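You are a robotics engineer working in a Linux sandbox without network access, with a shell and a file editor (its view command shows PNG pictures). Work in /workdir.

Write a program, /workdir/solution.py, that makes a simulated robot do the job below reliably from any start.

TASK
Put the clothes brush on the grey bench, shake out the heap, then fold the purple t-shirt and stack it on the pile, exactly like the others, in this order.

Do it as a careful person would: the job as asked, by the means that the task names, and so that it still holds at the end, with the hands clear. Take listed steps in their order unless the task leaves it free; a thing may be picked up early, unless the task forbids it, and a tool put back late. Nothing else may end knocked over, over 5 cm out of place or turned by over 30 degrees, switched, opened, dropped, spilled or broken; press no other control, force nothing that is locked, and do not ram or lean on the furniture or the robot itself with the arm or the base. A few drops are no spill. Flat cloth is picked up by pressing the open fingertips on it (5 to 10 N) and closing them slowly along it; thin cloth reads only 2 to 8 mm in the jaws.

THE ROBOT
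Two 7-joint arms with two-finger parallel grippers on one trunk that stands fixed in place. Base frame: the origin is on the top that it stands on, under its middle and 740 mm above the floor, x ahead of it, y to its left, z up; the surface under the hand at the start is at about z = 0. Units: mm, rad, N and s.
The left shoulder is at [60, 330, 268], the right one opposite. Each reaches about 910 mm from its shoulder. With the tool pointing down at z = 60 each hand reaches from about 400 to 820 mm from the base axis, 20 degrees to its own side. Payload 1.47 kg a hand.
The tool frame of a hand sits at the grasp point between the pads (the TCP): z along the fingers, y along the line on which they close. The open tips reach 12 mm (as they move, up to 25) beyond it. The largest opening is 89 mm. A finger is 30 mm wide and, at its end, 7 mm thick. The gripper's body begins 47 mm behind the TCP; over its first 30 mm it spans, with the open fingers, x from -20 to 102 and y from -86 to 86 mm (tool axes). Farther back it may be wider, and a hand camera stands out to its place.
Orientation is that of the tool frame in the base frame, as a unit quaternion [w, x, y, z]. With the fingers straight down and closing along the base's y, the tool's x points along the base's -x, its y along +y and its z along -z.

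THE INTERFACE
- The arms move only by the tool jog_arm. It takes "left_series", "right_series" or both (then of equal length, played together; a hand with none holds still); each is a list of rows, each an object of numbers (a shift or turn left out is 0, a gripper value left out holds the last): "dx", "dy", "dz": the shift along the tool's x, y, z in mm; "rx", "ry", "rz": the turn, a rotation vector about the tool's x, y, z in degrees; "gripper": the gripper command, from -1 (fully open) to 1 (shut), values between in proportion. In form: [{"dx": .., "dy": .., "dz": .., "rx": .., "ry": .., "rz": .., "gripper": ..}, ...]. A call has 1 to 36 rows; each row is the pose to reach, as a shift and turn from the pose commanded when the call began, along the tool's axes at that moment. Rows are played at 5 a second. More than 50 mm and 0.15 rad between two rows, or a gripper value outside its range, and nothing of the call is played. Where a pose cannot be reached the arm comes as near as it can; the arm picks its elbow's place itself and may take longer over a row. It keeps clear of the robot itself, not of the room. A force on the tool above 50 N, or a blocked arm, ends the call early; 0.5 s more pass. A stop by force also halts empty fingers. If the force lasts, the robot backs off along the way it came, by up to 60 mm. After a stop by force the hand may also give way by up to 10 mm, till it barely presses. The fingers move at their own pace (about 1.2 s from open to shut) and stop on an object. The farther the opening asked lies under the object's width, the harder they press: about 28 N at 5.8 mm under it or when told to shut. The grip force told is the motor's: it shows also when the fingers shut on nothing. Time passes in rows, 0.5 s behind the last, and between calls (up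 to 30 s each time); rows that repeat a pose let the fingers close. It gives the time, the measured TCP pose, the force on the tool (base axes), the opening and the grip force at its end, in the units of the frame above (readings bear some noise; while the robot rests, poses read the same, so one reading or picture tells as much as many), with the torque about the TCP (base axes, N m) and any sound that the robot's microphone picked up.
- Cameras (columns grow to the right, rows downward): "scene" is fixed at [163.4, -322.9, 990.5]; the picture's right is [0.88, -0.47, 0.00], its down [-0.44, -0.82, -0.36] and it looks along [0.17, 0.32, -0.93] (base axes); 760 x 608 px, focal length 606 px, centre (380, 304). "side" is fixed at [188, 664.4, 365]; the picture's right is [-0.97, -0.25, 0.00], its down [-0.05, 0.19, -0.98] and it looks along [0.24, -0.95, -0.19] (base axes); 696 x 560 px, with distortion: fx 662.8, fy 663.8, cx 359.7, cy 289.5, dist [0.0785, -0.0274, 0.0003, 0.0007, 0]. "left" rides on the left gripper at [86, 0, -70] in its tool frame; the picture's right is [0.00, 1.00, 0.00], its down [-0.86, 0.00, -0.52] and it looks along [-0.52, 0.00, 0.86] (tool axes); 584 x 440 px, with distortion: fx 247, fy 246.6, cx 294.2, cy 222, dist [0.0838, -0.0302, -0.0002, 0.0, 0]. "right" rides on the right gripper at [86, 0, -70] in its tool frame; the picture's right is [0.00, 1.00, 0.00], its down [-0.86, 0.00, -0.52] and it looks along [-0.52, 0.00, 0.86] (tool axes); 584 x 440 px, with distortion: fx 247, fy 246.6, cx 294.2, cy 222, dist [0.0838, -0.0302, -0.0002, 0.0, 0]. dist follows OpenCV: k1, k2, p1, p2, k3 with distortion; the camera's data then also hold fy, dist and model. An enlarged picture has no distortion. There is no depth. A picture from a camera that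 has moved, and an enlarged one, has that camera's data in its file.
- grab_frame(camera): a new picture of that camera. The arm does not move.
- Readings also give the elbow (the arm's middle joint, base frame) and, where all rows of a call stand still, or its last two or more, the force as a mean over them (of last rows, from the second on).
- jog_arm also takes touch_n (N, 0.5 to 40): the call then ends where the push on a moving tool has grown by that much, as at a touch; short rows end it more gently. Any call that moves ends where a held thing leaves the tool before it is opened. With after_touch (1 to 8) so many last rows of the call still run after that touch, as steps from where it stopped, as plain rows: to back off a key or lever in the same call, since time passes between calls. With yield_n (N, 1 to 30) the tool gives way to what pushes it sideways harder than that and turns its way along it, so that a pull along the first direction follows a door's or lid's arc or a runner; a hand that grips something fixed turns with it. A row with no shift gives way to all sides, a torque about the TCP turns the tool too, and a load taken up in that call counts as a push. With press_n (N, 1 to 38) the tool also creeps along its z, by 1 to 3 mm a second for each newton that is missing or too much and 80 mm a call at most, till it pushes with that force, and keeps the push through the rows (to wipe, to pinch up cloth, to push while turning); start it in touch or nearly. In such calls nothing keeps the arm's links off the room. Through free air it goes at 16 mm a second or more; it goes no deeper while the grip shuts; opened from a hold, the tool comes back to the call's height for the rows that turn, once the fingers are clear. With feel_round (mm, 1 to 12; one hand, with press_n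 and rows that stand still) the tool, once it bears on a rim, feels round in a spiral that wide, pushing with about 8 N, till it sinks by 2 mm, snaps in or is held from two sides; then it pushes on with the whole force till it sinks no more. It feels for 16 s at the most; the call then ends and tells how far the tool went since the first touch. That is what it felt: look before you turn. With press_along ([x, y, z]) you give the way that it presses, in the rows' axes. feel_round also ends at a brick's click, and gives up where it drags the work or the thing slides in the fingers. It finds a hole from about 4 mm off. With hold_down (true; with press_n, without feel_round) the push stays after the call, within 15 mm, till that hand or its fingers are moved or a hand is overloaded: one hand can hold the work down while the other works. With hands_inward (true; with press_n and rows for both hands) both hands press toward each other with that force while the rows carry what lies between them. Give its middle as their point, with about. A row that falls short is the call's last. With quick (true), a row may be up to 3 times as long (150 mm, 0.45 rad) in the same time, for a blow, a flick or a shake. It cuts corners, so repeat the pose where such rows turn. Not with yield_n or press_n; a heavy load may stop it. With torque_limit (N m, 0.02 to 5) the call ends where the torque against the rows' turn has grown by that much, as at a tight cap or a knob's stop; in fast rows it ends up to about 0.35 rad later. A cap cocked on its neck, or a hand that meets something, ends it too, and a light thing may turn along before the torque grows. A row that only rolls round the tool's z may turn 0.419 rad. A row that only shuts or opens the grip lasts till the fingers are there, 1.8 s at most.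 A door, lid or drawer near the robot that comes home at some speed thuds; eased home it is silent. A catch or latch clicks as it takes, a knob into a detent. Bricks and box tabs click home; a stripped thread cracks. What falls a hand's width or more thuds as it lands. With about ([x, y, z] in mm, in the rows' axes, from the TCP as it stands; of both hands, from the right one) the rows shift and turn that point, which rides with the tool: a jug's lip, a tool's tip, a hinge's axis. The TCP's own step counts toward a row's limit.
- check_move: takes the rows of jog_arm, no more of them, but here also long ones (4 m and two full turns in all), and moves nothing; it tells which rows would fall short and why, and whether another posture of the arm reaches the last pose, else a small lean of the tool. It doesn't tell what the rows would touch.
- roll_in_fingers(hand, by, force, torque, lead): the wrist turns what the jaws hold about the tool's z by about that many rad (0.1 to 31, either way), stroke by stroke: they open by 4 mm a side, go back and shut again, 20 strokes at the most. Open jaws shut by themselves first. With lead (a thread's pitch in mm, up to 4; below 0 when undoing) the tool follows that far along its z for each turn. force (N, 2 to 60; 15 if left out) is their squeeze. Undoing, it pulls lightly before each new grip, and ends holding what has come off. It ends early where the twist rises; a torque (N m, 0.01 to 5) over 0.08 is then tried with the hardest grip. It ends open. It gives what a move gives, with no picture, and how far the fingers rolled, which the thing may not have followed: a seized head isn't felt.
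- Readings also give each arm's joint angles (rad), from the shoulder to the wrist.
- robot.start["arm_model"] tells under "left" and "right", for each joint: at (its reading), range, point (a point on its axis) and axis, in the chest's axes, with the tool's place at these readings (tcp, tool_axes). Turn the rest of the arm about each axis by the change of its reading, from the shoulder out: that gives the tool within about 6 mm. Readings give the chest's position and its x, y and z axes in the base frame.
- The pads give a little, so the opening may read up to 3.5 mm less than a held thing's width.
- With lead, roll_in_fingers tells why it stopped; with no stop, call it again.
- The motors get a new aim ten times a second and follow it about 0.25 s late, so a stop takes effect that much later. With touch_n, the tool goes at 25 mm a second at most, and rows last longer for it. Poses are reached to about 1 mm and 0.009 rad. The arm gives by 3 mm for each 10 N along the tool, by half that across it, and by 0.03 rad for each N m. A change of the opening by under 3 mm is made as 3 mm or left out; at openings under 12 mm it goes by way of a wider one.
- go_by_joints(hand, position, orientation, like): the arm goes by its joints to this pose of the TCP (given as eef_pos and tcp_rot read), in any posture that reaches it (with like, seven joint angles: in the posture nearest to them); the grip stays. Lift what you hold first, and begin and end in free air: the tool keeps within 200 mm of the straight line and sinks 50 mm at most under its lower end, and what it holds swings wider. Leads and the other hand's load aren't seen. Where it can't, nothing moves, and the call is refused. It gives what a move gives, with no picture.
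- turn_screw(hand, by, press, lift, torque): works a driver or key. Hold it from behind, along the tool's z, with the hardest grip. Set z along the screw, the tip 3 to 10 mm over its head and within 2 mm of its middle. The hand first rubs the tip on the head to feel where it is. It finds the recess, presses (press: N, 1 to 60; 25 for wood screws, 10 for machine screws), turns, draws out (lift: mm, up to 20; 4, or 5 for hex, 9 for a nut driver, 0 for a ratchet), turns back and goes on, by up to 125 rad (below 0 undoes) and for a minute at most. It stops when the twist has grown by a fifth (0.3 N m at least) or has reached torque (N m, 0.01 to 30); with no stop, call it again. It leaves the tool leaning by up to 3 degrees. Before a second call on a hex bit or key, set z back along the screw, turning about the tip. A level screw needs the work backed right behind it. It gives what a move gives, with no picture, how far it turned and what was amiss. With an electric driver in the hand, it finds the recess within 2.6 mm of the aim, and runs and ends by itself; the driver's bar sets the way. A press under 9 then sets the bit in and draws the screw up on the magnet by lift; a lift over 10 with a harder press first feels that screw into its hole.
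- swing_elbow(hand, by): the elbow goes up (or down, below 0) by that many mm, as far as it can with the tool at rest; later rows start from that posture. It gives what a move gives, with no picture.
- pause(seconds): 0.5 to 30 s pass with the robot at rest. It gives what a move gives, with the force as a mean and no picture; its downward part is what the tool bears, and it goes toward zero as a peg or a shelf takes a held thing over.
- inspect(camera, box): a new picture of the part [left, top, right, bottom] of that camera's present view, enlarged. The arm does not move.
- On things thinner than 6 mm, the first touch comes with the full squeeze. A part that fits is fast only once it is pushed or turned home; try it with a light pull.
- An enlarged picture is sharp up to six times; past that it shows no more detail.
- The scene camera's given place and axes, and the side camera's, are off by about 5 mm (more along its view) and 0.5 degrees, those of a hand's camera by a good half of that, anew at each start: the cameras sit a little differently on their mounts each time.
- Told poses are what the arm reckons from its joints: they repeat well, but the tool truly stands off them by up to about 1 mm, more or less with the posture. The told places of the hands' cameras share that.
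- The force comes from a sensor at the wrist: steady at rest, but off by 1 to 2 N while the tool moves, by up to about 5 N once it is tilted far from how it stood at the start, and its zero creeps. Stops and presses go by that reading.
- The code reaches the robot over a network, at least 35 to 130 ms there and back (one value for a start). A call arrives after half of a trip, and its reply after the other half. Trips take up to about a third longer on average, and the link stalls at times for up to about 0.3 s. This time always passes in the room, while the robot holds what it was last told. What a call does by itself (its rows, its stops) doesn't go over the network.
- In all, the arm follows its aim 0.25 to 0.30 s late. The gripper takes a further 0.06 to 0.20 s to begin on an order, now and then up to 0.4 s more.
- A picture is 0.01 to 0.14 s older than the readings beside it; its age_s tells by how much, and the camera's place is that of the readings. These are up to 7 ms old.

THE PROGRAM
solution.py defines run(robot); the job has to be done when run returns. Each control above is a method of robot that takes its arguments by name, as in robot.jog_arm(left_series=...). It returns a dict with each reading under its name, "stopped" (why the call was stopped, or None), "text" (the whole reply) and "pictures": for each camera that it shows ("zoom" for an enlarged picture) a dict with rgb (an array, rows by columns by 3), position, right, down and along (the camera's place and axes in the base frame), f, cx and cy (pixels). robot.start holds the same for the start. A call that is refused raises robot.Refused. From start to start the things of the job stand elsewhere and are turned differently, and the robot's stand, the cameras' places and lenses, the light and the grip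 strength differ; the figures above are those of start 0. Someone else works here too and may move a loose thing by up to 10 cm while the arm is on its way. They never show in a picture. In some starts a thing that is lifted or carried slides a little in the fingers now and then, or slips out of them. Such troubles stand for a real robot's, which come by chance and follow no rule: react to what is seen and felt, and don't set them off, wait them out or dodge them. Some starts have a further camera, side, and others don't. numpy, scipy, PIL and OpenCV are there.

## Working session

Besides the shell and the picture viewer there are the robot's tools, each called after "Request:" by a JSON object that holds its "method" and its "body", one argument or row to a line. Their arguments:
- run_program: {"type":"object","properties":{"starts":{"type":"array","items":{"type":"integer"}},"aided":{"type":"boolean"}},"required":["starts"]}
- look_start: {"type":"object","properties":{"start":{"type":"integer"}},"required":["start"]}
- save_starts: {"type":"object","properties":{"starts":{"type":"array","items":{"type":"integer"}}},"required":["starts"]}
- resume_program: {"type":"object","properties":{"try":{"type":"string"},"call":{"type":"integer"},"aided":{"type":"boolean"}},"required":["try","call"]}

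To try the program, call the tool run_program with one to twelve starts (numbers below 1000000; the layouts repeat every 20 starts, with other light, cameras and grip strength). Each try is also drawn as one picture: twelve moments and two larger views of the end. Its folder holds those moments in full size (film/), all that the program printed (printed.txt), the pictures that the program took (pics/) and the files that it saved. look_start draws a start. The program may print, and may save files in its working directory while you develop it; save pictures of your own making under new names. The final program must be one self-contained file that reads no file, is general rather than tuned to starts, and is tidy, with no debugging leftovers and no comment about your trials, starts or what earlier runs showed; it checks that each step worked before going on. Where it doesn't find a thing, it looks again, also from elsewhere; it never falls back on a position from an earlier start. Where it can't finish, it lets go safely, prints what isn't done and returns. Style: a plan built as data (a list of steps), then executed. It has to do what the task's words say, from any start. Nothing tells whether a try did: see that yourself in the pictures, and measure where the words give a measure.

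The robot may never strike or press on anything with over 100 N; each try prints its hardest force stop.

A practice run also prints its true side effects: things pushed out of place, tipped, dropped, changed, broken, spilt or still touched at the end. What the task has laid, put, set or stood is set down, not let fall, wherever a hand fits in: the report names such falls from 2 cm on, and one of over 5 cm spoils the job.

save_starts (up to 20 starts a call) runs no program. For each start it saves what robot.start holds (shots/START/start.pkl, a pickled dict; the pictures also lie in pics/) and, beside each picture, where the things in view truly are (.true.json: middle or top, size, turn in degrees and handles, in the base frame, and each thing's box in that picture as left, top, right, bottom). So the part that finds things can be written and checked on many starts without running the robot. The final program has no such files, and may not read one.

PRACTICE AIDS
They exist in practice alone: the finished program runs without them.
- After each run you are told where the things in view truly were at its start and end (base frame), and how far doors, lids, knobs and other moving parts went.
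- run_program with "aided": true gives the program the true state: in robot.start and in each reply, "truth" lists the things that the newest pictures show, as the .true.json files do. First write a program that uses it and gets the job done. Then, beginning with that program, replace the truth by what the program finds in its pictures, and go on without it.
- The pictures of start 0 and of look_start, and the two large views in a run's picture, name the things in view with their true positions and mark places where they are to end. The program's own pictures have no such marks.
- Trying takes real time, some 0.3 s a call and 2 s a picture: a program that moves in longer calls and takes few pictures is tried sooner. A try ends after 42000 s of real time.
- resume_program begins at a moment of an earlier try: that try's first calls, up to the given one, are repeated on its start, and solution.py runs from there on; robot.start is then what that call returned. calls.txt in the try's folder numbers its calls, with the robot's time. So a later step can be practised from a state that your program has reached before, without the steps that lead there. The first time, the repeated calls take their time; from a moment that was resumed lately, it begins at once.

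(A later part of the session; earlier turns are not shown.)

```bash
cd /workdir; cat dev/p1.py
```

```text
"""Put the clothes brush on the bench, shake out the purple t-shirt, fold it and stack it on the pile.

All lengths are mm and all angles degrees, in the robot's base frame.
"""
import contextlib
import itertools
import math
import re
from dataclasses import dataclass

import cv2
import numpy as np
from scipy.spatial import cKDTree
from scipy.spatial.transform import Rotation, Slerp


class Trouble(Exception):
    """A step did not work."""


# ---------------------------------------------------------------- plane geometry

def direction(angle):
    return np.stack([np.cos(np.radians(angle)), np.sin(np.radians(angle))], axis=-1)


def bearing(vector):
    vector = np.asarray(vector)
    return np.degrees(np.arctan2(vector[..., 1], vector[..., 0]))


def length(vector):
    return np.linalg.norm(vector, axis=-1)


def wrap(angle, about=0.0, period=360.0):
    return about + (angle - about + period / 2) % period - period / 2


def turned(points, angle):
    c, s = direction(angle)
    return np.asarray(points) @ np.array([[c, s], [-s, c]])


@dataclass
class Box:
    """A rectangle seen from above; size[0] is measured along its angle."""
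    middle: np.ndarray
    size: tuple
    angle: float

    def at(self, along, across=0.0):
        return self.middle + turned([along, across], self.angle)

    def local(self, points):
        return turned(np.asarray(points) - self.middle, -self.angle)

    def corners(self):
        return np.array([self.at(a * self.size[0] / 2, b * self.size[1] / 2)
                         for a, b in ((1, 1), (1, -1), (-1, -1), (-1, 1))])

    def distance(self, points):
        """How far points lie outside the rectangle; below zero inside it."""
        beyond = np.abs(self.local(points)) - np.array(self.size) / 2
        return length(np.maximum(beyond, 0)) + np.minimum(beyond.max(axis=-1), 0)


# ---------------------------------------------------------------- the arms and the room
# A pose is [x, y, z, heading, lean, tilt, slant, opening] of the point between the fingertips. The
# heading is the side on which the hand camera stands, so the jaws close across it. The lean tips the
# fingers away from the shoulder, which lengthens the reach and draws the camera back from the wall.
# The tilt tips them toward the heading. The slant tips them to its left, and so lowers the right one.

HANDS = ("left", "right")
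SIDE = {"left": 1, "right": -1}
SHOULDER = {hand: np.array([60.0, 330.0 * SIDE[hand], 268.0]) for hand in HANDS}
FOOT_RADIUS, FOOT_HEIGHT = 72.0, 330.0
TIP = 22.0                      # fingertips beyond the TCP
FINGER = 7.0                    # thick, at its end
FINGER_REACH = ([15, 30, 45, 60, 75, 89], [24.7, 24.6, 23.1, 20.6, 16.9, 12.0])     # opening, tips beyond the TCP
WIDE_OPEN = 89.0
UPRIGHT = {"tilt": 0, "slant": 0}
WRIST_BACK, WRIST_IN, WRIST_REACH = 269.0, 76.0, (185.0, 632.0)
UPPER_ARM, FOREARM, ELBOW_ROOM = 298.0, 351.0, 140.0
ROLL_RANGE = 150.0              # heading to either side of the arm's own direction
HULL = np.array([               # balls around the hand: tool x, y, z from the fingertips, and radius
    [0, 0, -20, 18], [0, 58, -85, 30], [0, -58, -85, 30], [92, 0, -95, 36], [0, 0, -160, 52], [0, 0, -285, 62]])
FINGERS_DOWN = Rotation.from_euler("x", 180, degrees=True)
BENCH_SIZE = (780.0, 1380.0)
SHELF_DEPTH, SHELF_HEIGHT = 315.0, 690.0
FAST, STEADY, SLOW = 110.0, 48.0, 25.0      # mm a row
JAW_STEP = 11.0                             # mm of opening a row


def outward(hand, position):
    return bearing(np.asarray(position)[..., :2] - SHOULDER[hand][:2])


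def orientation(hand, poses):
    out = outward(hand, poses)
    angles = np.stack([out, -poses[..., 4], poses[..., 3] - out], axis=-1)
    return Rotation.from_euler("ZYZ", angles, degrees=True) * FINGERS_DOWN * tipped(poses[..., 5:7])


def tipped(tilt_and_slant):
    return Rotation.from_euler("XY", np.asarray(tilt_and_slant)[..., ::-1], degrees=True)


def heading_along(hand, position, axis):
    """Of the two headings along an axis, the one that rolls the wrist less."""
    return float(wrap(axis, outward(hand, position) + 10, 180))


@dataclass
class Room:
    """The edges of the bench. Walls stand behind it and to its right, and a shelf hangs over it."""
    near: float
    back: float
    right: float
    left: float

    def beyond(self, places):
        """How far places lie off the bench."""
        x, y = places[..., 0], places[..., 1]
        return np.maximum.reduce([self.near - x, x - self.back, self.right - y, y - self.left])

    def leeway(self, hand):
        """How far an elbow may stray to the side."""
        return min(150, SHOULDER[hand][1] - self.right - 135)

    def margins(self, hand, poses):
        """What is left of the arm's reach and of its distance from the room: as it folds up, and as it stretches out."""
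        turns = orientation(hand, poses)
        flange = poses[:, :3] - SHOULDER[hand] - turns.apply([0, 0, WRIST_BACK])
        fingers, out = turns.apply([0, 0, 1]), flange[:, :2] / length(flange[:, :2])[:, None]
        ahead = length(flange[:, :2]) + WRIST_IN * fingers[:, 2]
        up = flange[:, 2] - WRIST_IN * (fingers[:, :2] * out).sum(axis=1)
        stretch = np.hypot(ahead, up)
        bend = np.arccos(np.clip((stretch ** 2 + UPPER_ARM ** 2 - FOREARM ** 2) / (2 * stretch * UPPER_ARM), -1, 1))
        elbow_y = SHOULDER[hand][1] + UPPER_ARM * np.cos(np.arctan2(up, ahead) + bend) * out[:, 1]
        x, y, z = (poses[:, :3, None] + turns.as_matrix() @ HULL[:, :3].T).transpose(1, 0, 2)
        shelf = np.maximum(self.back - SHELF_DEPTH - x, SHELF_HEIGHT - z)
        other_foot = np.sqrt((x - SHOULDER[hand][0]) ** 2 + (y + SHOULDER[hand][1]) ** 2 + np.maximum(z - FOOT_HEIGHT, 0) ** 2)
        clear = np.minimum.reduce([self.back - 8 - x, y - self.right - 8, shelf, other_foot - FOOT_RADIUS]) - HULL[:, 3]
        return (np.minimum(stretch - WRIST_REACH[0], elbow_y - self.right - ELBOW_ROOM),
                np.minimum(WRIST_REACH[1] - stretch, clear.min(axis=1)))

    def lean(self, hand, poses):
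        """For each pose the lean nearest to its own that fits, and the margin there."""
        poses = np.atleast_2d(np.asarray(poses, float))
        changes = np.array(sorted(range(-30, 91, 2), key=abs), float)
        trial = np.repeat(poses, len(changes), axis=0)
        trial[:, 4] = np.clip(trial[:, 4] + np.tile(changes, len(poses)), -20, 90)
        folding, stretching = (margin.reshape(len(poses), -1) for margin in self.margins(hand, trial))
        margin = np.minimum(folding, stretching)
        margin[np.outer(np.where(folding[:, 0] < 0, 1, -1), changes) > 0] = -math.inf
        best = np.arange(len(poses)), np.argmax(np.minimum(margin, 0), axis=1)
        return trial[:, 4].reshape(margin.shape)[best], margin[best]

    def strain(self, hand, place, heading, z=5.0):
        """How awkward it is to set both fingertips down at a place; infinite where they can't be."""
        lean, margin = (value[0] for value in self.lean(hand, [*place, z, heading, 0, 0, 0]))
        roll = wrap(heading - outward(hand, place))
        slant = abs(lean * math.sin(math.radians(roll)))
        crowded = length(place) < 130 or min(length(place - SHOULDER[other][:2]) for other in HANDS) < 160
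        if margin < 0 or crowded or lean > 44 or slant > 9 or abs(roll) > ROLL_RANGE:
            return math.inf
        return abs(lean) + 2 * slant


def round_the_shoulder(hand, poses):
    """A straight run of poses, bent outward where it cuts close to the arm's own shoulder."""
    offsets = poses[:, :2] - SHOULDER[hand][:2]
    radii = length(offsets)
    least = np.minimum(np.linspace(radii[0], radii[-1], len(poses)), 330)
    poses[:, :2] += offsets * np.maximum(least / radii - 1, 0)[:, None]
    return poses


def changed(values, names, change):
    """A copy of a vector with the named entries of a waypoint put in."""
    values = values.copy()
    for name, index in names.items():
        if name in change:
            values[index] = change[name]
    return values


class Linkage:
    """An arm's joints. The robot follows the tool with the least change of them, so the elbow creeps sideways."""

    def __init__(self, hand, start):
        model = start["arm_model"][hand]
        self.hand, self.zero, self.axes = hand, np.array(model["at"]), np.array(model["axis"])
        self.points = np.array([*model["point"], model["tcp"]]) + [0, 0, SHOULDER[hand][2]]
        self.tool = Rotation.from_matrix(np.transpose(model["tool_axes"])).as_matrix()

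    def forward(self, angles):
        """A point of each joint and the TCP, the joints' axes, and the tool's axes."""
        turns = list(itertools.accumulate(Rotation.from_rotvec(self.axes * (angles - self.zero)[:, None]).as_matrix(), np.matmul))
        links = np.einsum("nij,nj->ni", turns, np.diff(self.points, axis=0))
        return np.cumsum([self.points[0], *links], axis=0), np.einsum("nij,nj->ni", turns, self.axes), turns[-1] @ self.tool

    def follow(self, angles, position, turn):
        for _ in range(4):
            points, axes, tool = self.forward(angles)
            error = [*(position - points[-1]) / 300, *Rotation.from_matrix(turn.as_matrix() @ tool.T).as_rotvec()]
            rates = np.vstack([np.cross(axes, points[-1] - points[:-1]).T / 300, axes.T])
            step = rates.T @ np.linalg.solve(rates @ rates.T + 1e-3 * np.eye(6), error)
            angles = angles + step / max(1, np.abs(step).max() / 0.2)
        return angles

    def drift(self, angles):
        """How far the elbow stands aside of the arm's direction, and how far the shoulder is turned off it."""
        points, _, tool = self.forward(np.asarray(angles))
        out = outward(self.hand, points[-1] - 247 * tool[:, 2])
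        return (abs((points[3] - SHOULDER[self.hand])[:2] @ direction(out + 90)),
                abs(math.degrees(angles[0]) + SIDE[self.hand] * out))


class Arms:
    """Moves the hands through waypoints. A waypoint is a dict of the values that change."""
    POSE = {"place": slice(0, 2), "z": 2, "heading": 3, "lean": 4, "tilt": 5, "slant": 6, "opening": 7}
    BAR = {"place": slice(0, 2), "z": slice(2, 4), "angle": 4, "width": 5, "slant": 6, "opening": 7}

    def __init__(self, robot):
        self.robot = robot
        self.now = robot.start
        self.linkages = {hand: Linkage(hand, robot.start) for hand in HANDS}
        self.room = None
        self.opening = dict.fromkeys(HANDS, WIDE_OPEN)
        self.tilt_and_slant = dict.fromkeys(HANDS, (0.0, 0.0))
        self.holding = set()

    def tcp(self, hand):
        w, x, y, z = self.now[hand + "_tcp_rot"]
        return np.array(self.now[hand + "_eef_pos"], float), Rotation.from_quat([x, y, z, w])

    def gap(self, hand):
        return self.now[hand + "_finger_gap"]

    def pose(self, hand):
        position, turn = self.tcp(hand)
        tip = position + turn.apply([0, 0, TIP])
        turn = turn * tipped(self.tilt_and_slant[hand]).inv()
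        fingers, out = turn.apply([0, 0, 1]), outward(hand, tip)
        lean = math.degrees(math.atan2(fingers[:2] @ direction(out), -fingers[2]))
        upright = Rotation.from_euler("YZ", [lean, -out], degrees=True) * turn
        heading = out + bearing(upright.apply([1, 0, 0]))
        return np.array([*tip, heading, lean, *self.tilt_and_slant[hand], self.opening[hand]])

    def bar(self):
        """Both hands as the ends of a bar: middle, both heights, angle from right to left, width, slant, opening."""
        left, right = self.pose("left"), self.pose("right")
        span = left[:3] - right[:3]
        return np.array([*(left[:2] + right[:2]) / 2, left[2], right[2], wrap(bearing(span), 90), length(span), *left[6:]])

    def unwind(self, hand, position, turn):
        """Go to a pose of the TCP with the elbow up and the wrist in the middle of its range."""
        out = outward(hand, position - turn.apply([0, 0, 247]))
        roll = wrap(bearing(turn.apply([0, 1, 0])) + 90 - out)
        self.now = self.robot.go_by_joints(
            hand=hand, position=position.tolist(), orientation=np.roll(turn.as_quat(), 1).tolist(),
            like=[-SIDE[hand] * math.radians(out), -0.2, 0, 1.9, 0, 1.4, SIDE[hand] * math.radians(roll)])

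    def wound(self, hand, angles, position, turn):
        """Above 1 where the elbow has crept too far, and the hand is in free air to set that right."""
        aside, off = self.linkages[hand].drift(angles)
        return max(aside / self.room.leeway(hand) / 0.5, off / 55) * (position[2] > 120 and turn.apply([0, 0, 1])[2] < -0.72)

    def keep_elbow_up(self, hand):
        """Else the elbow would meet the wall or the other arm in the end."""
        position, turn = self.tcp(hand)
        with contextlib.suppress(self.robot.Refused):
            if self.linkages[hand].drift(self.now[hand + "_joint angles"])[0] > 95 and hand in self.holding:
                self.now = self.robot.swing_elbow(hand=hand, by=200)
            if self.wound(hand, self.now[hand + "_joint angles"], position, turn) > 0.85:
                self.unwind(hand, position, turn)

    def move(self, paths, speed=FAST, **options):
        """Play a list of waypoints for each hand named in paths."""
        here = {hand: self.pose(hand) for hand in paths}
        legs = []
        for step in itertools.zip_longest(*paths.values(), fillvalue={}):
            goal = {hand: changed(here[hand], self.POSE, {"lean": 0, **change}) for hand, change in zip(paths, step)}
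            for hand, pose in goal.items():
                pose[3] = wrap(pose[3], outward(hand, pose))
            legs.append(({hand: round_the_shoulder(hand, np.linspace(here[hand], goal[hand], 24)) for hand in paths},
                         min(change.get("speed", speed) for change in step)))
            here = goal
        return self.play(legs, **options)

    def carry(self, path, speed=STEADY, **options):
        """Play waypoints of the bar between the hands; the hands turn with it."""
        first = here = self.bar()
        start = {hand: self.pose(hand) for hand in HANDS}
        legs = []
        for change in path:
            goal = changed(here, self.BAR, change)
            bars = np.linspace(here, goal, 24)
            level = np.sqrt(np.maximum(bars[:, 5] ** 2 - (bars[:, 2] - bars[:, 3]) ** 2, 1))
            half = direction(bars[:, 4]) * level[:, None] / 2
            leg = {}
            for index, hand in enumerate(HANDS):
                place = bars[:, :2] + SIDE[hand] * half
                heading = start[hand][3] + bars[:, 4] - first[4]
                out = outward(hand, place - WRIST_BACK * np.sin(np.radians(bars[:, 6:7])) * direction(heading + 90))
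                lean_and_tilt = np.linspace([0, 0] if legs else start[hand][4:6], 0, len(bars))
                leg[hand] = np.column_stack([place, bars[:, 2 + index], np.clip(heading, out - ROLL_RANGE, out + ROLL_RANGE),
                                             lean_and_tilt, bars[:, 6:]])
            legs.append((leg, change.get("speed", speed)))
            here = goal
        return self.play(legs, **options)

    def rows(self, legs):
        """Cut legs, each a dense run of poses with a speed, into rows of TCP position, turn and opening."""
        last = {hand: (*self.tcp(hand), self.opening[hand]) for hand in legs[0][0]}
        rows = []
        for leg, speed in legs:
            tracks, cost = {}, 1e-4
            for hand, poses in leg.items():
                poses = poses.copy()
                poses[:, 4] = self.room.lean(hand, poses)[0]
                turns = Rotation.concatenate([last[hand][1], orientation(hand, poses[1:])])
                positions = np.vstack([last[hand][0], poses[1:, :3] - turns[1:].apply([0, 0, TIP])])
                swing = (turns[:-1].inv() * turns[1:]).magnitude() / (0.3 if speed > STEADY else 0.135)
                cost = np.maximum(cost, np.maximum(length(np.diff(positions, axis=0)) / speed, swing))
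                tracks[hand] = positions, turns, last[hand][2], poses[-1, 7]
            spent = np.concatenate([[0], np.cumsum(cost)])
            count = math.ceil(max(spent[-1], *(abs(goal - start) / JAW_STEP - 0.5 for *_, start, goal in tracks.values())))
            for number, mark in enumerate(np.linspace(0, spent[-1], count + 1)[1:], 1):
                for hand, (positions, turns, start, goal) in tracks.items():
                    done = JAW_STEP * (number + 0.5) >= abs(goal - start)
                    last[hand] = (np.array([np.interp(mark, spent, axis) for axis in positions.T]), Slerp(spent, turns)(mark),
                                  goal if done else start + math.copysign(JAW_STEP * (number + 0.2), goal - start))
                rows.append(dict(last))
        return rows

    def send(self, rows, options):
        series = {}
        for hand in rows[0]:
            origin, turn = self.tcp(hand)
            series[hand + "_series"] = [
                dict(zip(("dx", "dy", "dz", "rx", "ry", "rz", "gripper"),
                         map(float, [*turn.inv().apply(position - origin), *(turn.inv() * goal).as_rotvec(degrees=True),
                                     1 - 2 * opening / WIDE_OPEN])))
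                for position, goal, opening in (row[hand] for row in rows)]
        self.now = self.robot.jog_arm(**series, **options)

    def play(self, legs, **options):
        """Run the legs and check the outcome. Returns whether a wanted touch ended them early."""
        rows = self.rows(legs)
        if max(speed for _, speed in legs) > STEADY:
            options["quick"] = True
        for hand, (_, _, opening) in rows[-1].items():
            self.opening[hand], self.tilt_and_slant[hand] = opening, legs[-1][0][hand][-1, 5:7]
            if opening > 0:
                self.holding.discard(hand)
        for _ in range(len(rows) // 3 + 8):
            count = self.one_call(rows)
            self.send(rows[:count], options)
            why = self.now["stopped"]
            if any(self.gap(hand) < 0.8 for hand in self.holding):
                raise Trouble("what was held slipped out of the fingers")
            if why and "left the tool" not in why:
                if "touch_n" in options:
                    return True
                raise Trouble(f"the arm was stopped: {why}")
            if "press_n" in options:
                return False
            rows = self.left_over(rows, count, bool(why))
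            for hand in legs[0][0]:
                self.keep_elbow_up(hand)
            if not rows:
                return False
        raise Trouble("a hand does not get to its place")

    def one_call(self, rows):
        """How many rows can be played before an elbow has to be seen to."""
        angles = {hand: np.array(self.now[hand + "_joint angles"]) for hand in rows[0]}
        for count, row in enumerate(rows[:36], 1):
            for hand, (position, turn, _) in row.items():
                angles[hand] = self.linkages[hand].follow(angles[hand], position, turn)
                if count > 1 and self.wound(hand, angles[hand], position, turn) > 1:
                    return count
        return count

    def left_over(self, rows, count, stopped):
        """The rows still to be played after a call. If one fell short, those after it are shifted by as much."""
        offsets = np.array([[self.tcp(hand)[0] - row[hand][0] for hand in row] for row in rows[:count]])
        away = length(offsets).max(axis=1)
        short = [int(re.findall(r"\d+", note)[0]) for name, note in self.now.items() if "out of reach" in name]
        if stopped:
            return rows[int(np.argmin(away)):]
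        if not short:
            return rows[count - 1:] if len(rows) > count else []
        index = min(short) - 1
        if away[index] > 40:
            raise Trouble("a hand does not get to its place")
        return [{hand: (position + offset, turn, opening) for (hand, (position, turn, opening)), offset in zip(row.items(), offsets[index])}
                for row in rows[index + 1:]]
```

```bash
cd /workdir; cat dev/p2.py; cat dev/p3.py
```

```text
# ---------------------------------------------------------------- seeing
# The hand cameras' pictures are laid onto a level plane: row and column of that map are x and y.

CELL = 2.5
MAP_ORIGIN = np.array([-200.0, -1100.0])
MAP = np.stack(np.meshgrid(np.arange(MAP_ORIGIN[0], 850, CELL), np.arange(MAP_ORIGIN[1], 950, CELL), indexing="ij"), -1)
COLOURS = {                     # log(red / green) and log(blue / green), less those of the bench
    "bench": (0.01, -0.01), "shirt": (0.13, 0.48), "pile": (0.39, 0.22), "tray": (-0.38, 0.29),
    "board": (0.24, -0.39), "brush": (0.36, -0.32), "rag": (0.75, -1.05)}
OPEN_FINGER = np.array([        # one finger and half the gripper in a picture, in focal lengths from its middle
    [0.55, 0.14], [0.37, 0.14], [0.32, 0.40], [0.48, 0.74], [0.0, 0.74], [0.0, 1.0], [1.3, 1.0], [1.25, 0.84], [0.93, 0.55]])
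SHUT_FINGER = np.array([[0.0, 0.03], [0.14, 0.03], [0.3, 0.5], [0.75, 0.8], [0.8, 1.0], [0.0, 1.0]])


def disc(diameter):
    size = 2 * round(diameter / CELL / 2) + 1
    return cv2.getStructuringElement(cv2.MORPH_ELLIPSE, (size, size))


def opened(mask, diameter):
    return cv2.morphologyEx(mask.astype(np.uint8), cv2.MORPH_OPEN, disc(diameter)) > 0


def closed(mask, diameter):
    return cv2.morphologyEx(mask.astype(np.uint8), cv2.MORPH_CLOSE, disc(diameter)) > 0


def grown(mask, by):
    return cv2.dilate(mask.astype(np.uint8), disc(2 * by)) > 0


def area(mask):
    return np.count_nonzero(mask) * CELL ** 2


def to_cells(points):
    """Places as the (column, row) pairs that OpenCV draws with."""
    return np.round((np.asarray(points) - MAP_ORIGIN) / CELL)[..., ::-1].astype(np.int32)


def value_at(layer, points):
    cells = np.clip(to_cells(points), 0, [layer.shape[1] - 1, layer.shape[0] - 1])
    return layer[cells[..., 1], cells[..., 0]]


def filled(outline):
    return cv2.fillPoly(np.zeros(MAP.shape[:2], np.uint8), [to_cells(outline)], 1) > 0


def outlines(mask):
    """The outer outlines of a mask's patches, the largest first."""
    found, _ = cv2.findContours(mask.astype(np.uint8), cv2.RETR_EXTERNAL, cv2.CHAIN_APPROX_NONE)
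    return [MAP_ORIGIN + CELL * line[:, 0, ::-1] for line in sorted(found, key=cv2.contourArea, reverse=True)]


def box_round(points, near_angle=None):
    """The rectangle that fits an outline best, along its longer side or the side nearest a given angle."""
    def spread(angle):
        local = turned(points, -angle)
        low, high = np.percentile(local, [4, 96], axis=0)
        return np.minimum(np.abs(np.minimum(local - low, high - local).min(axis=1)), 12).mean(), angle, low, high
    _, angle, low, high = min((spread(angle) for angle in np.arange(-45, 45, 0.5)), key=lambda fit: fit[0])
    middle, size = turned((low + high) / 2, angle), high - low
    crosswise = size[1] > size[0] if near_angle is None else abs(wrap(angle - near_angle, 0, 180)) > 45
    if crosswise:
        angle, size = angle + 90, size[::-1]
    return Box(middle, tuple(size), wrap(angle, near_angle or 0.0, 180))


def project(picture, points):
    """The pixels of points in a picture, and their place in focal lengths from its middle."""
    offset = (points - picture["position"]).astype(np.float32)
    depth = np.maximum(offset @ np.float32(picture["along"]), 1)
    x, y = offset @ np.float32(picture["right"]) / depth, offset @ np.float32(picture["down"]) / depth
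    k1, k2 = picture.get("dist", (0, 0))[:2]
    square = np.minimum(x * x + y * y, 2.6)
    scale = 1 + k1 * square + k2 * square * square
    return (np.float32(picture["cx"] + picture["f"] * scale * x),
            np.float32(picture["cy"] + picture.get("fy", picture["f"]) * scale * y))


class View:
    """Hand camera pictures seen from above, as if everything lay at one height, or at those of a map.

    The top of a heap seems to lie beside it; carve keeps only what all pictures show as shirt.
    """

    def __init__(self, pictures, z, room, carve=False, fingers_open=True):
        self.room = room
        on_bench = room.beyond(MAP) < 0 if room else True
        points = np.dstack([MAP, np.full(MAP.shape[:2], z)])
        layers, weights = [], []
        for picture in pictures:
            u, v = project(picture, points)
            colour = np.log(cv2.GaussianBlur(picture["rgb"].astype(np.float32), (0, 0), 0.7) + 2)
            layer = cv2.remap(colour, u, v, cv2.INTER_LINEAR)
            free = cv2.remap(self.unmasked(picture, fingers_open), u, v, cv2.INTER_NEAREST) > 0
            free &= ~self.behind(picture.get("links", ()), np.asarray(picture["position"]), np.min(z))
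            weight = free / length(points - picture["position"])
            layers.append(layer - self.bench_colour(layer[weight * on_bench > 0.8 * np.max(weight * on_bench)]))
            blue = layers[-1][..., 2] - layers[-1][..., 1]
            weights.append(weight * np.where(carve & (np.abs(blue) < 0.12), 10, 1))
        best = np.argmax(weights, axis=0)
        colour = np.take_along_axis(np.array(layers), best[None, :, :, None], axis=0)[0]
        self.seen = np.max(weights, axis=0) > 0
        self.light = colour[..., 1]
        self.tint = colour[..., [0, 2]] - colour[..., [1]]
        self.kind = np.argmin([self.unlike(np.float32(tint)) for tint in COLOURS.values()], axis=0)

    def unlike(self, tint):
        """The distance from a colour, which a camera may show somewhat paler or stronger."""
        strength = np.clip(self.tint @ tint / (tint @ tint), 0.8, 1.3)
        return length(self.tint - strength[..., None] * tint)

    @staticmethod
    def unmasked(picture, fingers_open):
        free = np.ones(picture["rgb"].shape[:2], np.uint8)
        for side in (1, -1):
            corners = (OPEN_FINGER if fingers_open else SHUT_FINGER) * [side, 1] * picture["f"] + [picture["cx"], picture["cy"]]
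            cv2.fillPoly(free, [corners.astype(np.int32)], 0)
        return free

    @staticmethod
    def behind(links, eye, z):
        """Where the arms' links, given as points along them, hide the plane."""
        hidden = np.zeros(MAP.shape[:2], np.uint8)
        for point in links:
            if point[2] < eye[2] - 60:
                scale = (eye[2] - z) / (eye[2] - point[2])
                centre = eye[:2] + scale * (point[:2] - eye[:2])
                cv2.circle(hidden, to_cells(centre).tolist(), round(55 * scale / CELL), 1, -1)
        return hidden > 0

    @staticmethod
    def bench_colour(samples):
        """The bench is the commonest grey among the brighter samples."""
        samples = samples[samples[:, 1] > np.percentile(samples[:, 1], 25)][::5]
        tint = samples[:, [0, 2]] - samples[:, [1]]
        grey = np.array([0.02, -0.08])
        for radius in (0.22, 0.14, 0.08):
            distance = length(tint - grey)
            near = distance <= max(radius, np.percentile(distance, 3))
            grey = np.median(tint[near], axis=0)
        return np.median(samples[near, 1]) + np.float32([grey[0], 0, grey[1]])

    def mask(self, colour):
        """Where a colour is seen, on the bench or over one of its open edges."""
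        walled = (MAP[..., 0] > self.room.back + 15) | (MAP[..., 1] < self.room.right)
        return self.seen & (self.kind == list(COLOURS).index(colour)) & ~walled & (self.room.beyond(MAP) < 100)


def find_room(view):
    """The bench ends in a dark seam at the back wall, and in a change of colour at either side."""
    x, y = MAP[:, 0, 0], MAP[0, :, 1]
    ahead = np.abs(y) < 330
    rows = np.nonzero((x > 560) & (view.seen[:, ahead].mean(axis=1) > 0.7))[0]
    back = x[rows[np.argmin([np.median(view.light[row, ahead & view.seen[row]]) for row in rows])]] - 10
    band = (x > back - 260) & (x < back - 40)
    layers = cv2.GaussianBlur(np.dstack([view.light, view.tint]), (0, 0), 1.5)
    slope = (np.gradient(layers, axis=1) * ~grown(~view.seen, 12)[..., None])[band].mean(axis=0)
    edge = length(slope) * (np.abs(y - 20) > 250)
    trials = np.arange(-400, 250, CELL)
    score = sum(np.interp(trials + side * BENCH_SIZE[1] / 2, y, edge, 0, 0) for side in (1, -1))
    middle = trials[np.argmax(score)]
    return Room(back - BENCH_SIZE[0], back, middle - BENCH_SIZE[1] / 2, middle + BENCH_SIZE[1] / 2)


def find_box(view, colour, size, tolerance):
    """The patch of a colour whose rectangle is most like the given size, or None."""
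    mask = opened(closed(view.mask(colour), 8), min(28, size[1] / 2))
    boxes = []
    for line in outlines(mask)[:4]:
        if len(line) * CELL > size[0]:
            boxes.append(box_round(line[~value_at(grown(~view.seen, 6), line)] if len(line) > 200 else line))
    best = min(boxes, key=lambda box: np.abs(np.subtract(box.size, size)).max(), default=None)
    return best if best and np.abs(np.subtract(best.size, size)).max() < tolerance else None


def patch_middle(view, colour, otherwise):
    patches = outlines(opened(view.mask(colour), 20))
    return (patches[0].min(axis=0) + patches[0].max(axis=0)) / 2 if patches else otherwise


# ---------------------------------------------------------------- the shirt
# Places on the shirt are (down from the back of the neck, out from its middle line).

HALF_PATTERN = np.array([(-5, 0), (-17, 72), (2, 90), (44, 203), (154, 367), (276, 285), (255, 243), (652, 240)], float)
PATTERN = np.vstack([HALF_PATTERN, HALF_PATTERN[:0:-1] * [1, -1]])
LANDMARKS = {                   # where to pinch, the way into the cloth there, and how far off a hold may be
    "hem": ((623, 211), -135, 85), "shoulder": ((66, 190), -22, 85), "sleeve": ((170, 332), -78, 110)}
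FOLD_ENDS = np.array([(54.0, 162.0), (626.0, 150.0)])       # where to pinch for a side fold: shoulder and hem
SLEEVE_GRIPS = np.array([(146, 310), (138, 295), (128, 280), (120, 266), (130, 252), (150, 248)], float)
HEM_GRIPS = np.array([(625, 212), (618, 204), (605, 200), (595, 190)], float)
PRINT = Box(np.array([208.0, 0.0]), (120.0, 220.0), 0.0)
STEP = 8.0                      # between the points of an outline


def along_outline(line, smooth=0.0):
    """Even points along a closed line, and their outward normals."""
    ring = np.vstack([line, line[:1]])
    run = np.concatenate([[0], np.cumsum(length(np.diff(ring, axis=0)))])
    marks = np.arange(0, run[-1], STEP)

    def at(shift):
        return np.column_stack([np.interp(marks + shift, run, axis, period=run[-1]) for axis in ring.T])
    tangent = at(5 + smooth) - at(-5 - smooth)
    winding = np.sign(cv2.contourArea(line.astype(np.float32), True))
    return at(0), turned(tangent / np.maximum(length(tangent), 1e-6)[:, None], -90 * winding)


def depth_map(mask):
    """The distance from a mask's edge: above zero inside it, below zero outside."""
    inside, outside = (cv2.distanceTransform(part.astype(np.uint8), cv2.DIST_L2, 5) for part in (mask, ~mask))
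    return CELL * (inside - outside)


SEAM, SEAM_NORMALS = along_outline(PATTERN)
PATTERN_DEPTH = depth_map(filled(PATTERN))
FABRIC = MAP[::8, ::8][PATTERN_DEPTH[::8, ::8] > 0]
FABRIC_CELL = (8 * CELL) ** 2


@dataclass
class Placement:
    """Where the flat pattern lies; sign is -1 for a part that lies turned over."""
    origin: np.ndarray
    angle: float
    sign: int = 1

    def turn(self, vectors):
        return turned(np.asarray(vectors) * [1, self.sign], self.angle)

    def place(self, points):
        return self.origin + self.turn(points)

    def on_shirt(self, places):
        return turned(np.asarray(places) - self.origin, -self.angle) * [1, self.sign]


@dataclass
class Hold:
    """How the shirt was last laid: the ends of the held line, as it would lie with no slack."""
    ends: np.ndarray
    trail: np.ndarray           # from that line toward the rest of the shirt
    slack: float                # how far short of that line the hands let go

    def depth(self, places):
        return (np.asarray(places) - self.ends[0]) @ self.trail

    def mirrored(self, places):
        return places - 2 * self.depth(places)[..., None] * self.trail

    def flap(self, main):
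        """The placement of what hung on the other side of the line."""
        return Placement(self.mirrored(main.origin), 2 * bearing(self.trail) + 180 - main.angle, -main.sign)


class Shirt:
    """The shirt as a view shows it."""

    def __init__(self, view):
        lines = outlines(closed(opened(view.mask("shirt"), 6), 12))
        if not lines or area(filled(lines[0])) < 6000:
            raise Trouble("the purple t-shirt is not in sight")
        self.view = view
        self.mask = filled(lines[0])
        self.depth = depth_map(self.mask)
        self.points = MAP[::2, ::2][self.mask[::2, ::2]]
        edge, normals = along_outline(lines[0], smooth=4)
        true_edge = ~value_at(grown(~view.seen, 10), edge)
        self.hidden = STEP * np.count_nonzero(~true_edge)
        self.edge, self.normals = edge[true_edge], normals[true_edge]
        self.tree = cKDTree(np.hstack([self.edge, 25 * self.normals]))
        self.print = self.printed()

    def tip(self, toward):
        """The farthest point in a direction, the way into the cloth from there, and the area around it."""
        reach = self.points @ toward
        tip = self.points[reach > reach.max() - 4].mean(axis=0)
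        near = self.points[length(self.points - tip) < 60]
        return tip, bearing(near.mean(axis=0) - tip), len(near) * (2 * CELL) ** 2

    def inside(self, place, depth):
        """The point nearest to a place that lies so deep within the outline."""
        deep = self.points[value_at(self.depth, self.points) >= min(depth, self.depth.max() - 5)]
        return deep[np.argmin(length(deep - place))]

    def folded(self, near_angle):
        """The rectangle round the folded shirt, along the line midway between its sides."""
        box = box_round(self.edge, near_angle)
        local, outward_across = box.local(self.edge), self.normals @ direction(box.angle + 90)
        sides = [local[(side * outward_across > 0.85) & (side * local[:, 1] > box.size[1] / 4)] for side in (1, -1)]
        if min(map(len, sides)) < 12:
            raise Trouble("the folded shirt has no straight sides")
        angle = box.angle + math.degrees(np.mean([np.polyfit(*side.T, 1)[0] for side in sides]))
        low, high = np.percentile(turned(self.edge, -angle), [1, 99], axis=0)
        return Box(turned((low + high) / 2, angle), tuple(high - low), angle)

    def printed(self):
        """The places of the dark print, which is on the front."""
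        light = cv2.GaussianBlur(self.view.light, (0, 0), 1.0)
        around = cv2.morphologyEx(np.where(self.mask, light, -9).astype(np.float32), cv2.MORPH_CLOSE, disc(70))
        blue = cv2.GaussianBlur(self.view.tint[..., 1], (0, 0), 1.5)
        dark = (around - light > 0.27) & (blue < 0.85 * np.median(blue[self.mask]))
        return MAP[opened(dark & (self.depth > 5) & self.view.seen, 18)]

    def gaps(self, placement):
        """How far each point of the pattern's edge is from a like piece of outline, and from which."""
        return self.tree.query(np.hstack([placement.place(SEAM), 25 * placement.turn(SEAM_NORMALS)]))

    def settle(self, placement, weights, scales=(30, 22, 16, 12, 10, 10)):
        """Draw the weighted part of the pattern's edge onto the outline."""
        for scale in scales:
            gap, index = self.gaps(placement)
            weight = weights * np.exp(-(gap / scale) ** 2 / 2)
            points, normals = placement.place(SEAM), self.normals[index]
            centre = np.average(points, axis=0, weights=weights + 1e-9)
            slopes = np.column_stack([normals, (turned(points - centre, 90) * normals).sum(axis=1) / 200])
            errors = ((self.edge[index] - points) * normals).sum(axis=1)
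            shift = np.linalg.solve((slopes.T * weight) @ slopes + np.eye(3), (slopes.T * weight) @ errors)
            angle = math.degrees(shift[2] / 200)
            placement = Placement(centre + shift[:2] + turned(placement.origin - centre, angle),
                                  placement.angle + angle, placement.sign)
        return placement

    def guesses(self, count=48):
        """Placements for which many pieces of the outline vote."""
        found = []
        for angle in range(0, 360, 4):
            outer, inner = np.nonzero(self.normals @ turned(SEAM_NORMALS, angle).T > 0.96)
            origins = self.edge[outer] - turned(SEAM, angle)[inner]
            votes, xs, ys = np.histogram2d(*origins.T, bins=[np.arange(-400, 1200, 12), np.arange(-1200, 1400, 12)])
            votes = cv2.GaussianBlur(votes, (0, 0), 1.0)
            rows, columns = np.nonzero(votes == cv2.dilate(votes, np.ones((7, 7))))
            for peak in np.argsort(-votes[rows, columns])[:4]:
                found.append((votes[rows[peak], columns[peak]], Placement(np.array([xs[rows[peak]], ys[columns[peak]]]) + 6.0, angle)))
        chosen = []
        for _, guess in sorted(found, key=lambda item: -item[0]):
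            if len(chosen) < count and all(length(guess.place(FOLD_ENDS) - other.place(FOLD_ENDS)).max() > 60 for other in chosen):
                chosen.append(guess)
        return chosen


class Fit:
    """The pattern, folded along the line by which it was held, laid over the shirt's outline."""

    def __init__(self, shirt, hold, guess):
        self.shirt, self.hold = shirt, hold
        self.main = shirt.settle(guess, self.flat(guess))
        self.flap = shirt.settle(hold.flap(self.main), self.flat(hold.flap(self.main)), scales=(25, 18, 12, 10))
        self.main, self.flap = sorted((self.main, self.flap), key=lambda part: -np.sum(hold.depth(part.place(FABRIC)) > 0))
        self.held = self.main.on_shirt(hold.ends)
        matched = np.zeros(len(shirt.edge))
        missing, covered = 0.0, np.zeros(len(shirt.points[::16]), bool)
        for part in (self.main, self.flap):
            gap, index = shirt.gaps(part)
            np.maximum.at(matched, index, self.flat(part) * np.exp(-(gap / 9) ** 2 / 2))
            fabric = part.place(FABRIC)
            fabric = fabric[(hold.depth(fabric) > hold.slack + 30) & value_at(shirt.view.seen, fabric)]
            missing += np.clip(-value_at(shirt.depth, fabric) / 25, 0, 1).sum() * FABRIC_CELL
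            covered |= value_at(PATTERN_DEPTH, part.on_shirt(shirt.points[::16])) > -12
        extra = np.count_nonzero(~covered & (hold.depth(shirt.points[::16]) > 2 * hold.slack + 30)) * FABRIC_CELL
        inset = value_at(PATTERN_DEPTH, self.held)
        astray = np.maximum(np.abs(inset - 20) - 35, 0).sum()
        misprinted = np.all([PRINT.distance(part.on_shirt(shirt.print)) > 25 for part in (self.main, self.flap)], axis=0)
        misprinted &= hold.depth(shirt.print) > 2 * hold.slack + 30
        self.score = STEP * matched.sum() - (missing / 2 + extra) / 80 - 3 * astray - area(misprinted) / 10

    @classmethod
    def best(cls, shirt, hold):
        return max((cls(shirt, hold, guess) for guess in shirt.guesses()), key=lambda fit: fit.score)

    def flat(self, part):
        """Which points of the pattern's edge lie clear of the held line in this part."""
        return (self.hold.depth(part.place(SEAM)) > self.hold.slack + 15).astype(float)

    def locate(self, point, spread=130, share=0.55):
        """The placement around a point of the shirt, if the outline bears it out there."""
        part = self.main if self.hold.depth(self.main.place(point)) > 0 else self.flap
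        away = length(SEAM - point)
        local = self.shirt.settle(part, self.flat(part) * np.exp(-(away / spread) ** 2 / 2))
        borne_out = np.mean(self.shirt.gaps(local)[0][away < 80] < 15) > share
        return local if borne_out and value_at(self.shirt.depth, local.place(point)) > 10 else None

    def spots(self):
        """The landmarks that can be pinched: (name, side) -> place, way into the cloth, and doubt."""
        spots = {}
        for (name, (point, inward, tolerance)), side in itertools.product(LANDMARKS.items(), (1, -1)):
            point = np.multiply(point, [1, side])
            off = length(self.held - point)
            if off.min() < tolerance:
                end = self.hold.ends[np.argmin(off)] + self.hold.slack * self.hold.trail
                place = self.shirt.inside(end, 16)
                near = self.shirt.points[length(self.shirt.points - place) < 70]
                spots[name, side] = place, bearing(near.mean(axis=0) - place), off.min() / 100
            elif local := self.locate(point):
                other = self.flap if local.sign == self.main.sign else self.main
                overlap = value_at(PATTERN_DEPTH, other.on_shirt(local.place(point))) > -10
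                spots[name, side] = local.place(point), bearing(local.turn(direction(inward * side))), 1.0 * overlap
        return spots

    def free_side(self):
        """The side of the shirt away from the held line, if that line runs down the other side."""
        side = -np.sign(self.held[:, 1].mean())
        lengthwise = abs(self.hold.trail @ direction(self.main.angle)) < 0.4
        return side if lengthwise and -side * self.held[:, 1].mean() > 90 else None

    def fold_ends(self):
        """The shoulder and hem ends of the free side's fold line, if the shirt lies spread with its hem to the right."""
        if not self.free_side():
            return None
        points = FOLD_ENDS * [1, self.free_side()]
        parts = [self.locate(point, spread=170, share=0.42) for point in points]
        if not all(parts):
            return None
        ends = np.array([part.place(point) for part, point in zip(parts, points)])
        return ends if -45 < ends[0, 1] - ends[1, 1] - length(points[1] - points[0]) < 30 else None

    def face_up(self):
        return area(PRINT.distance(self.main.on_shirt(self.shirt.print)) < 20) > 450
```

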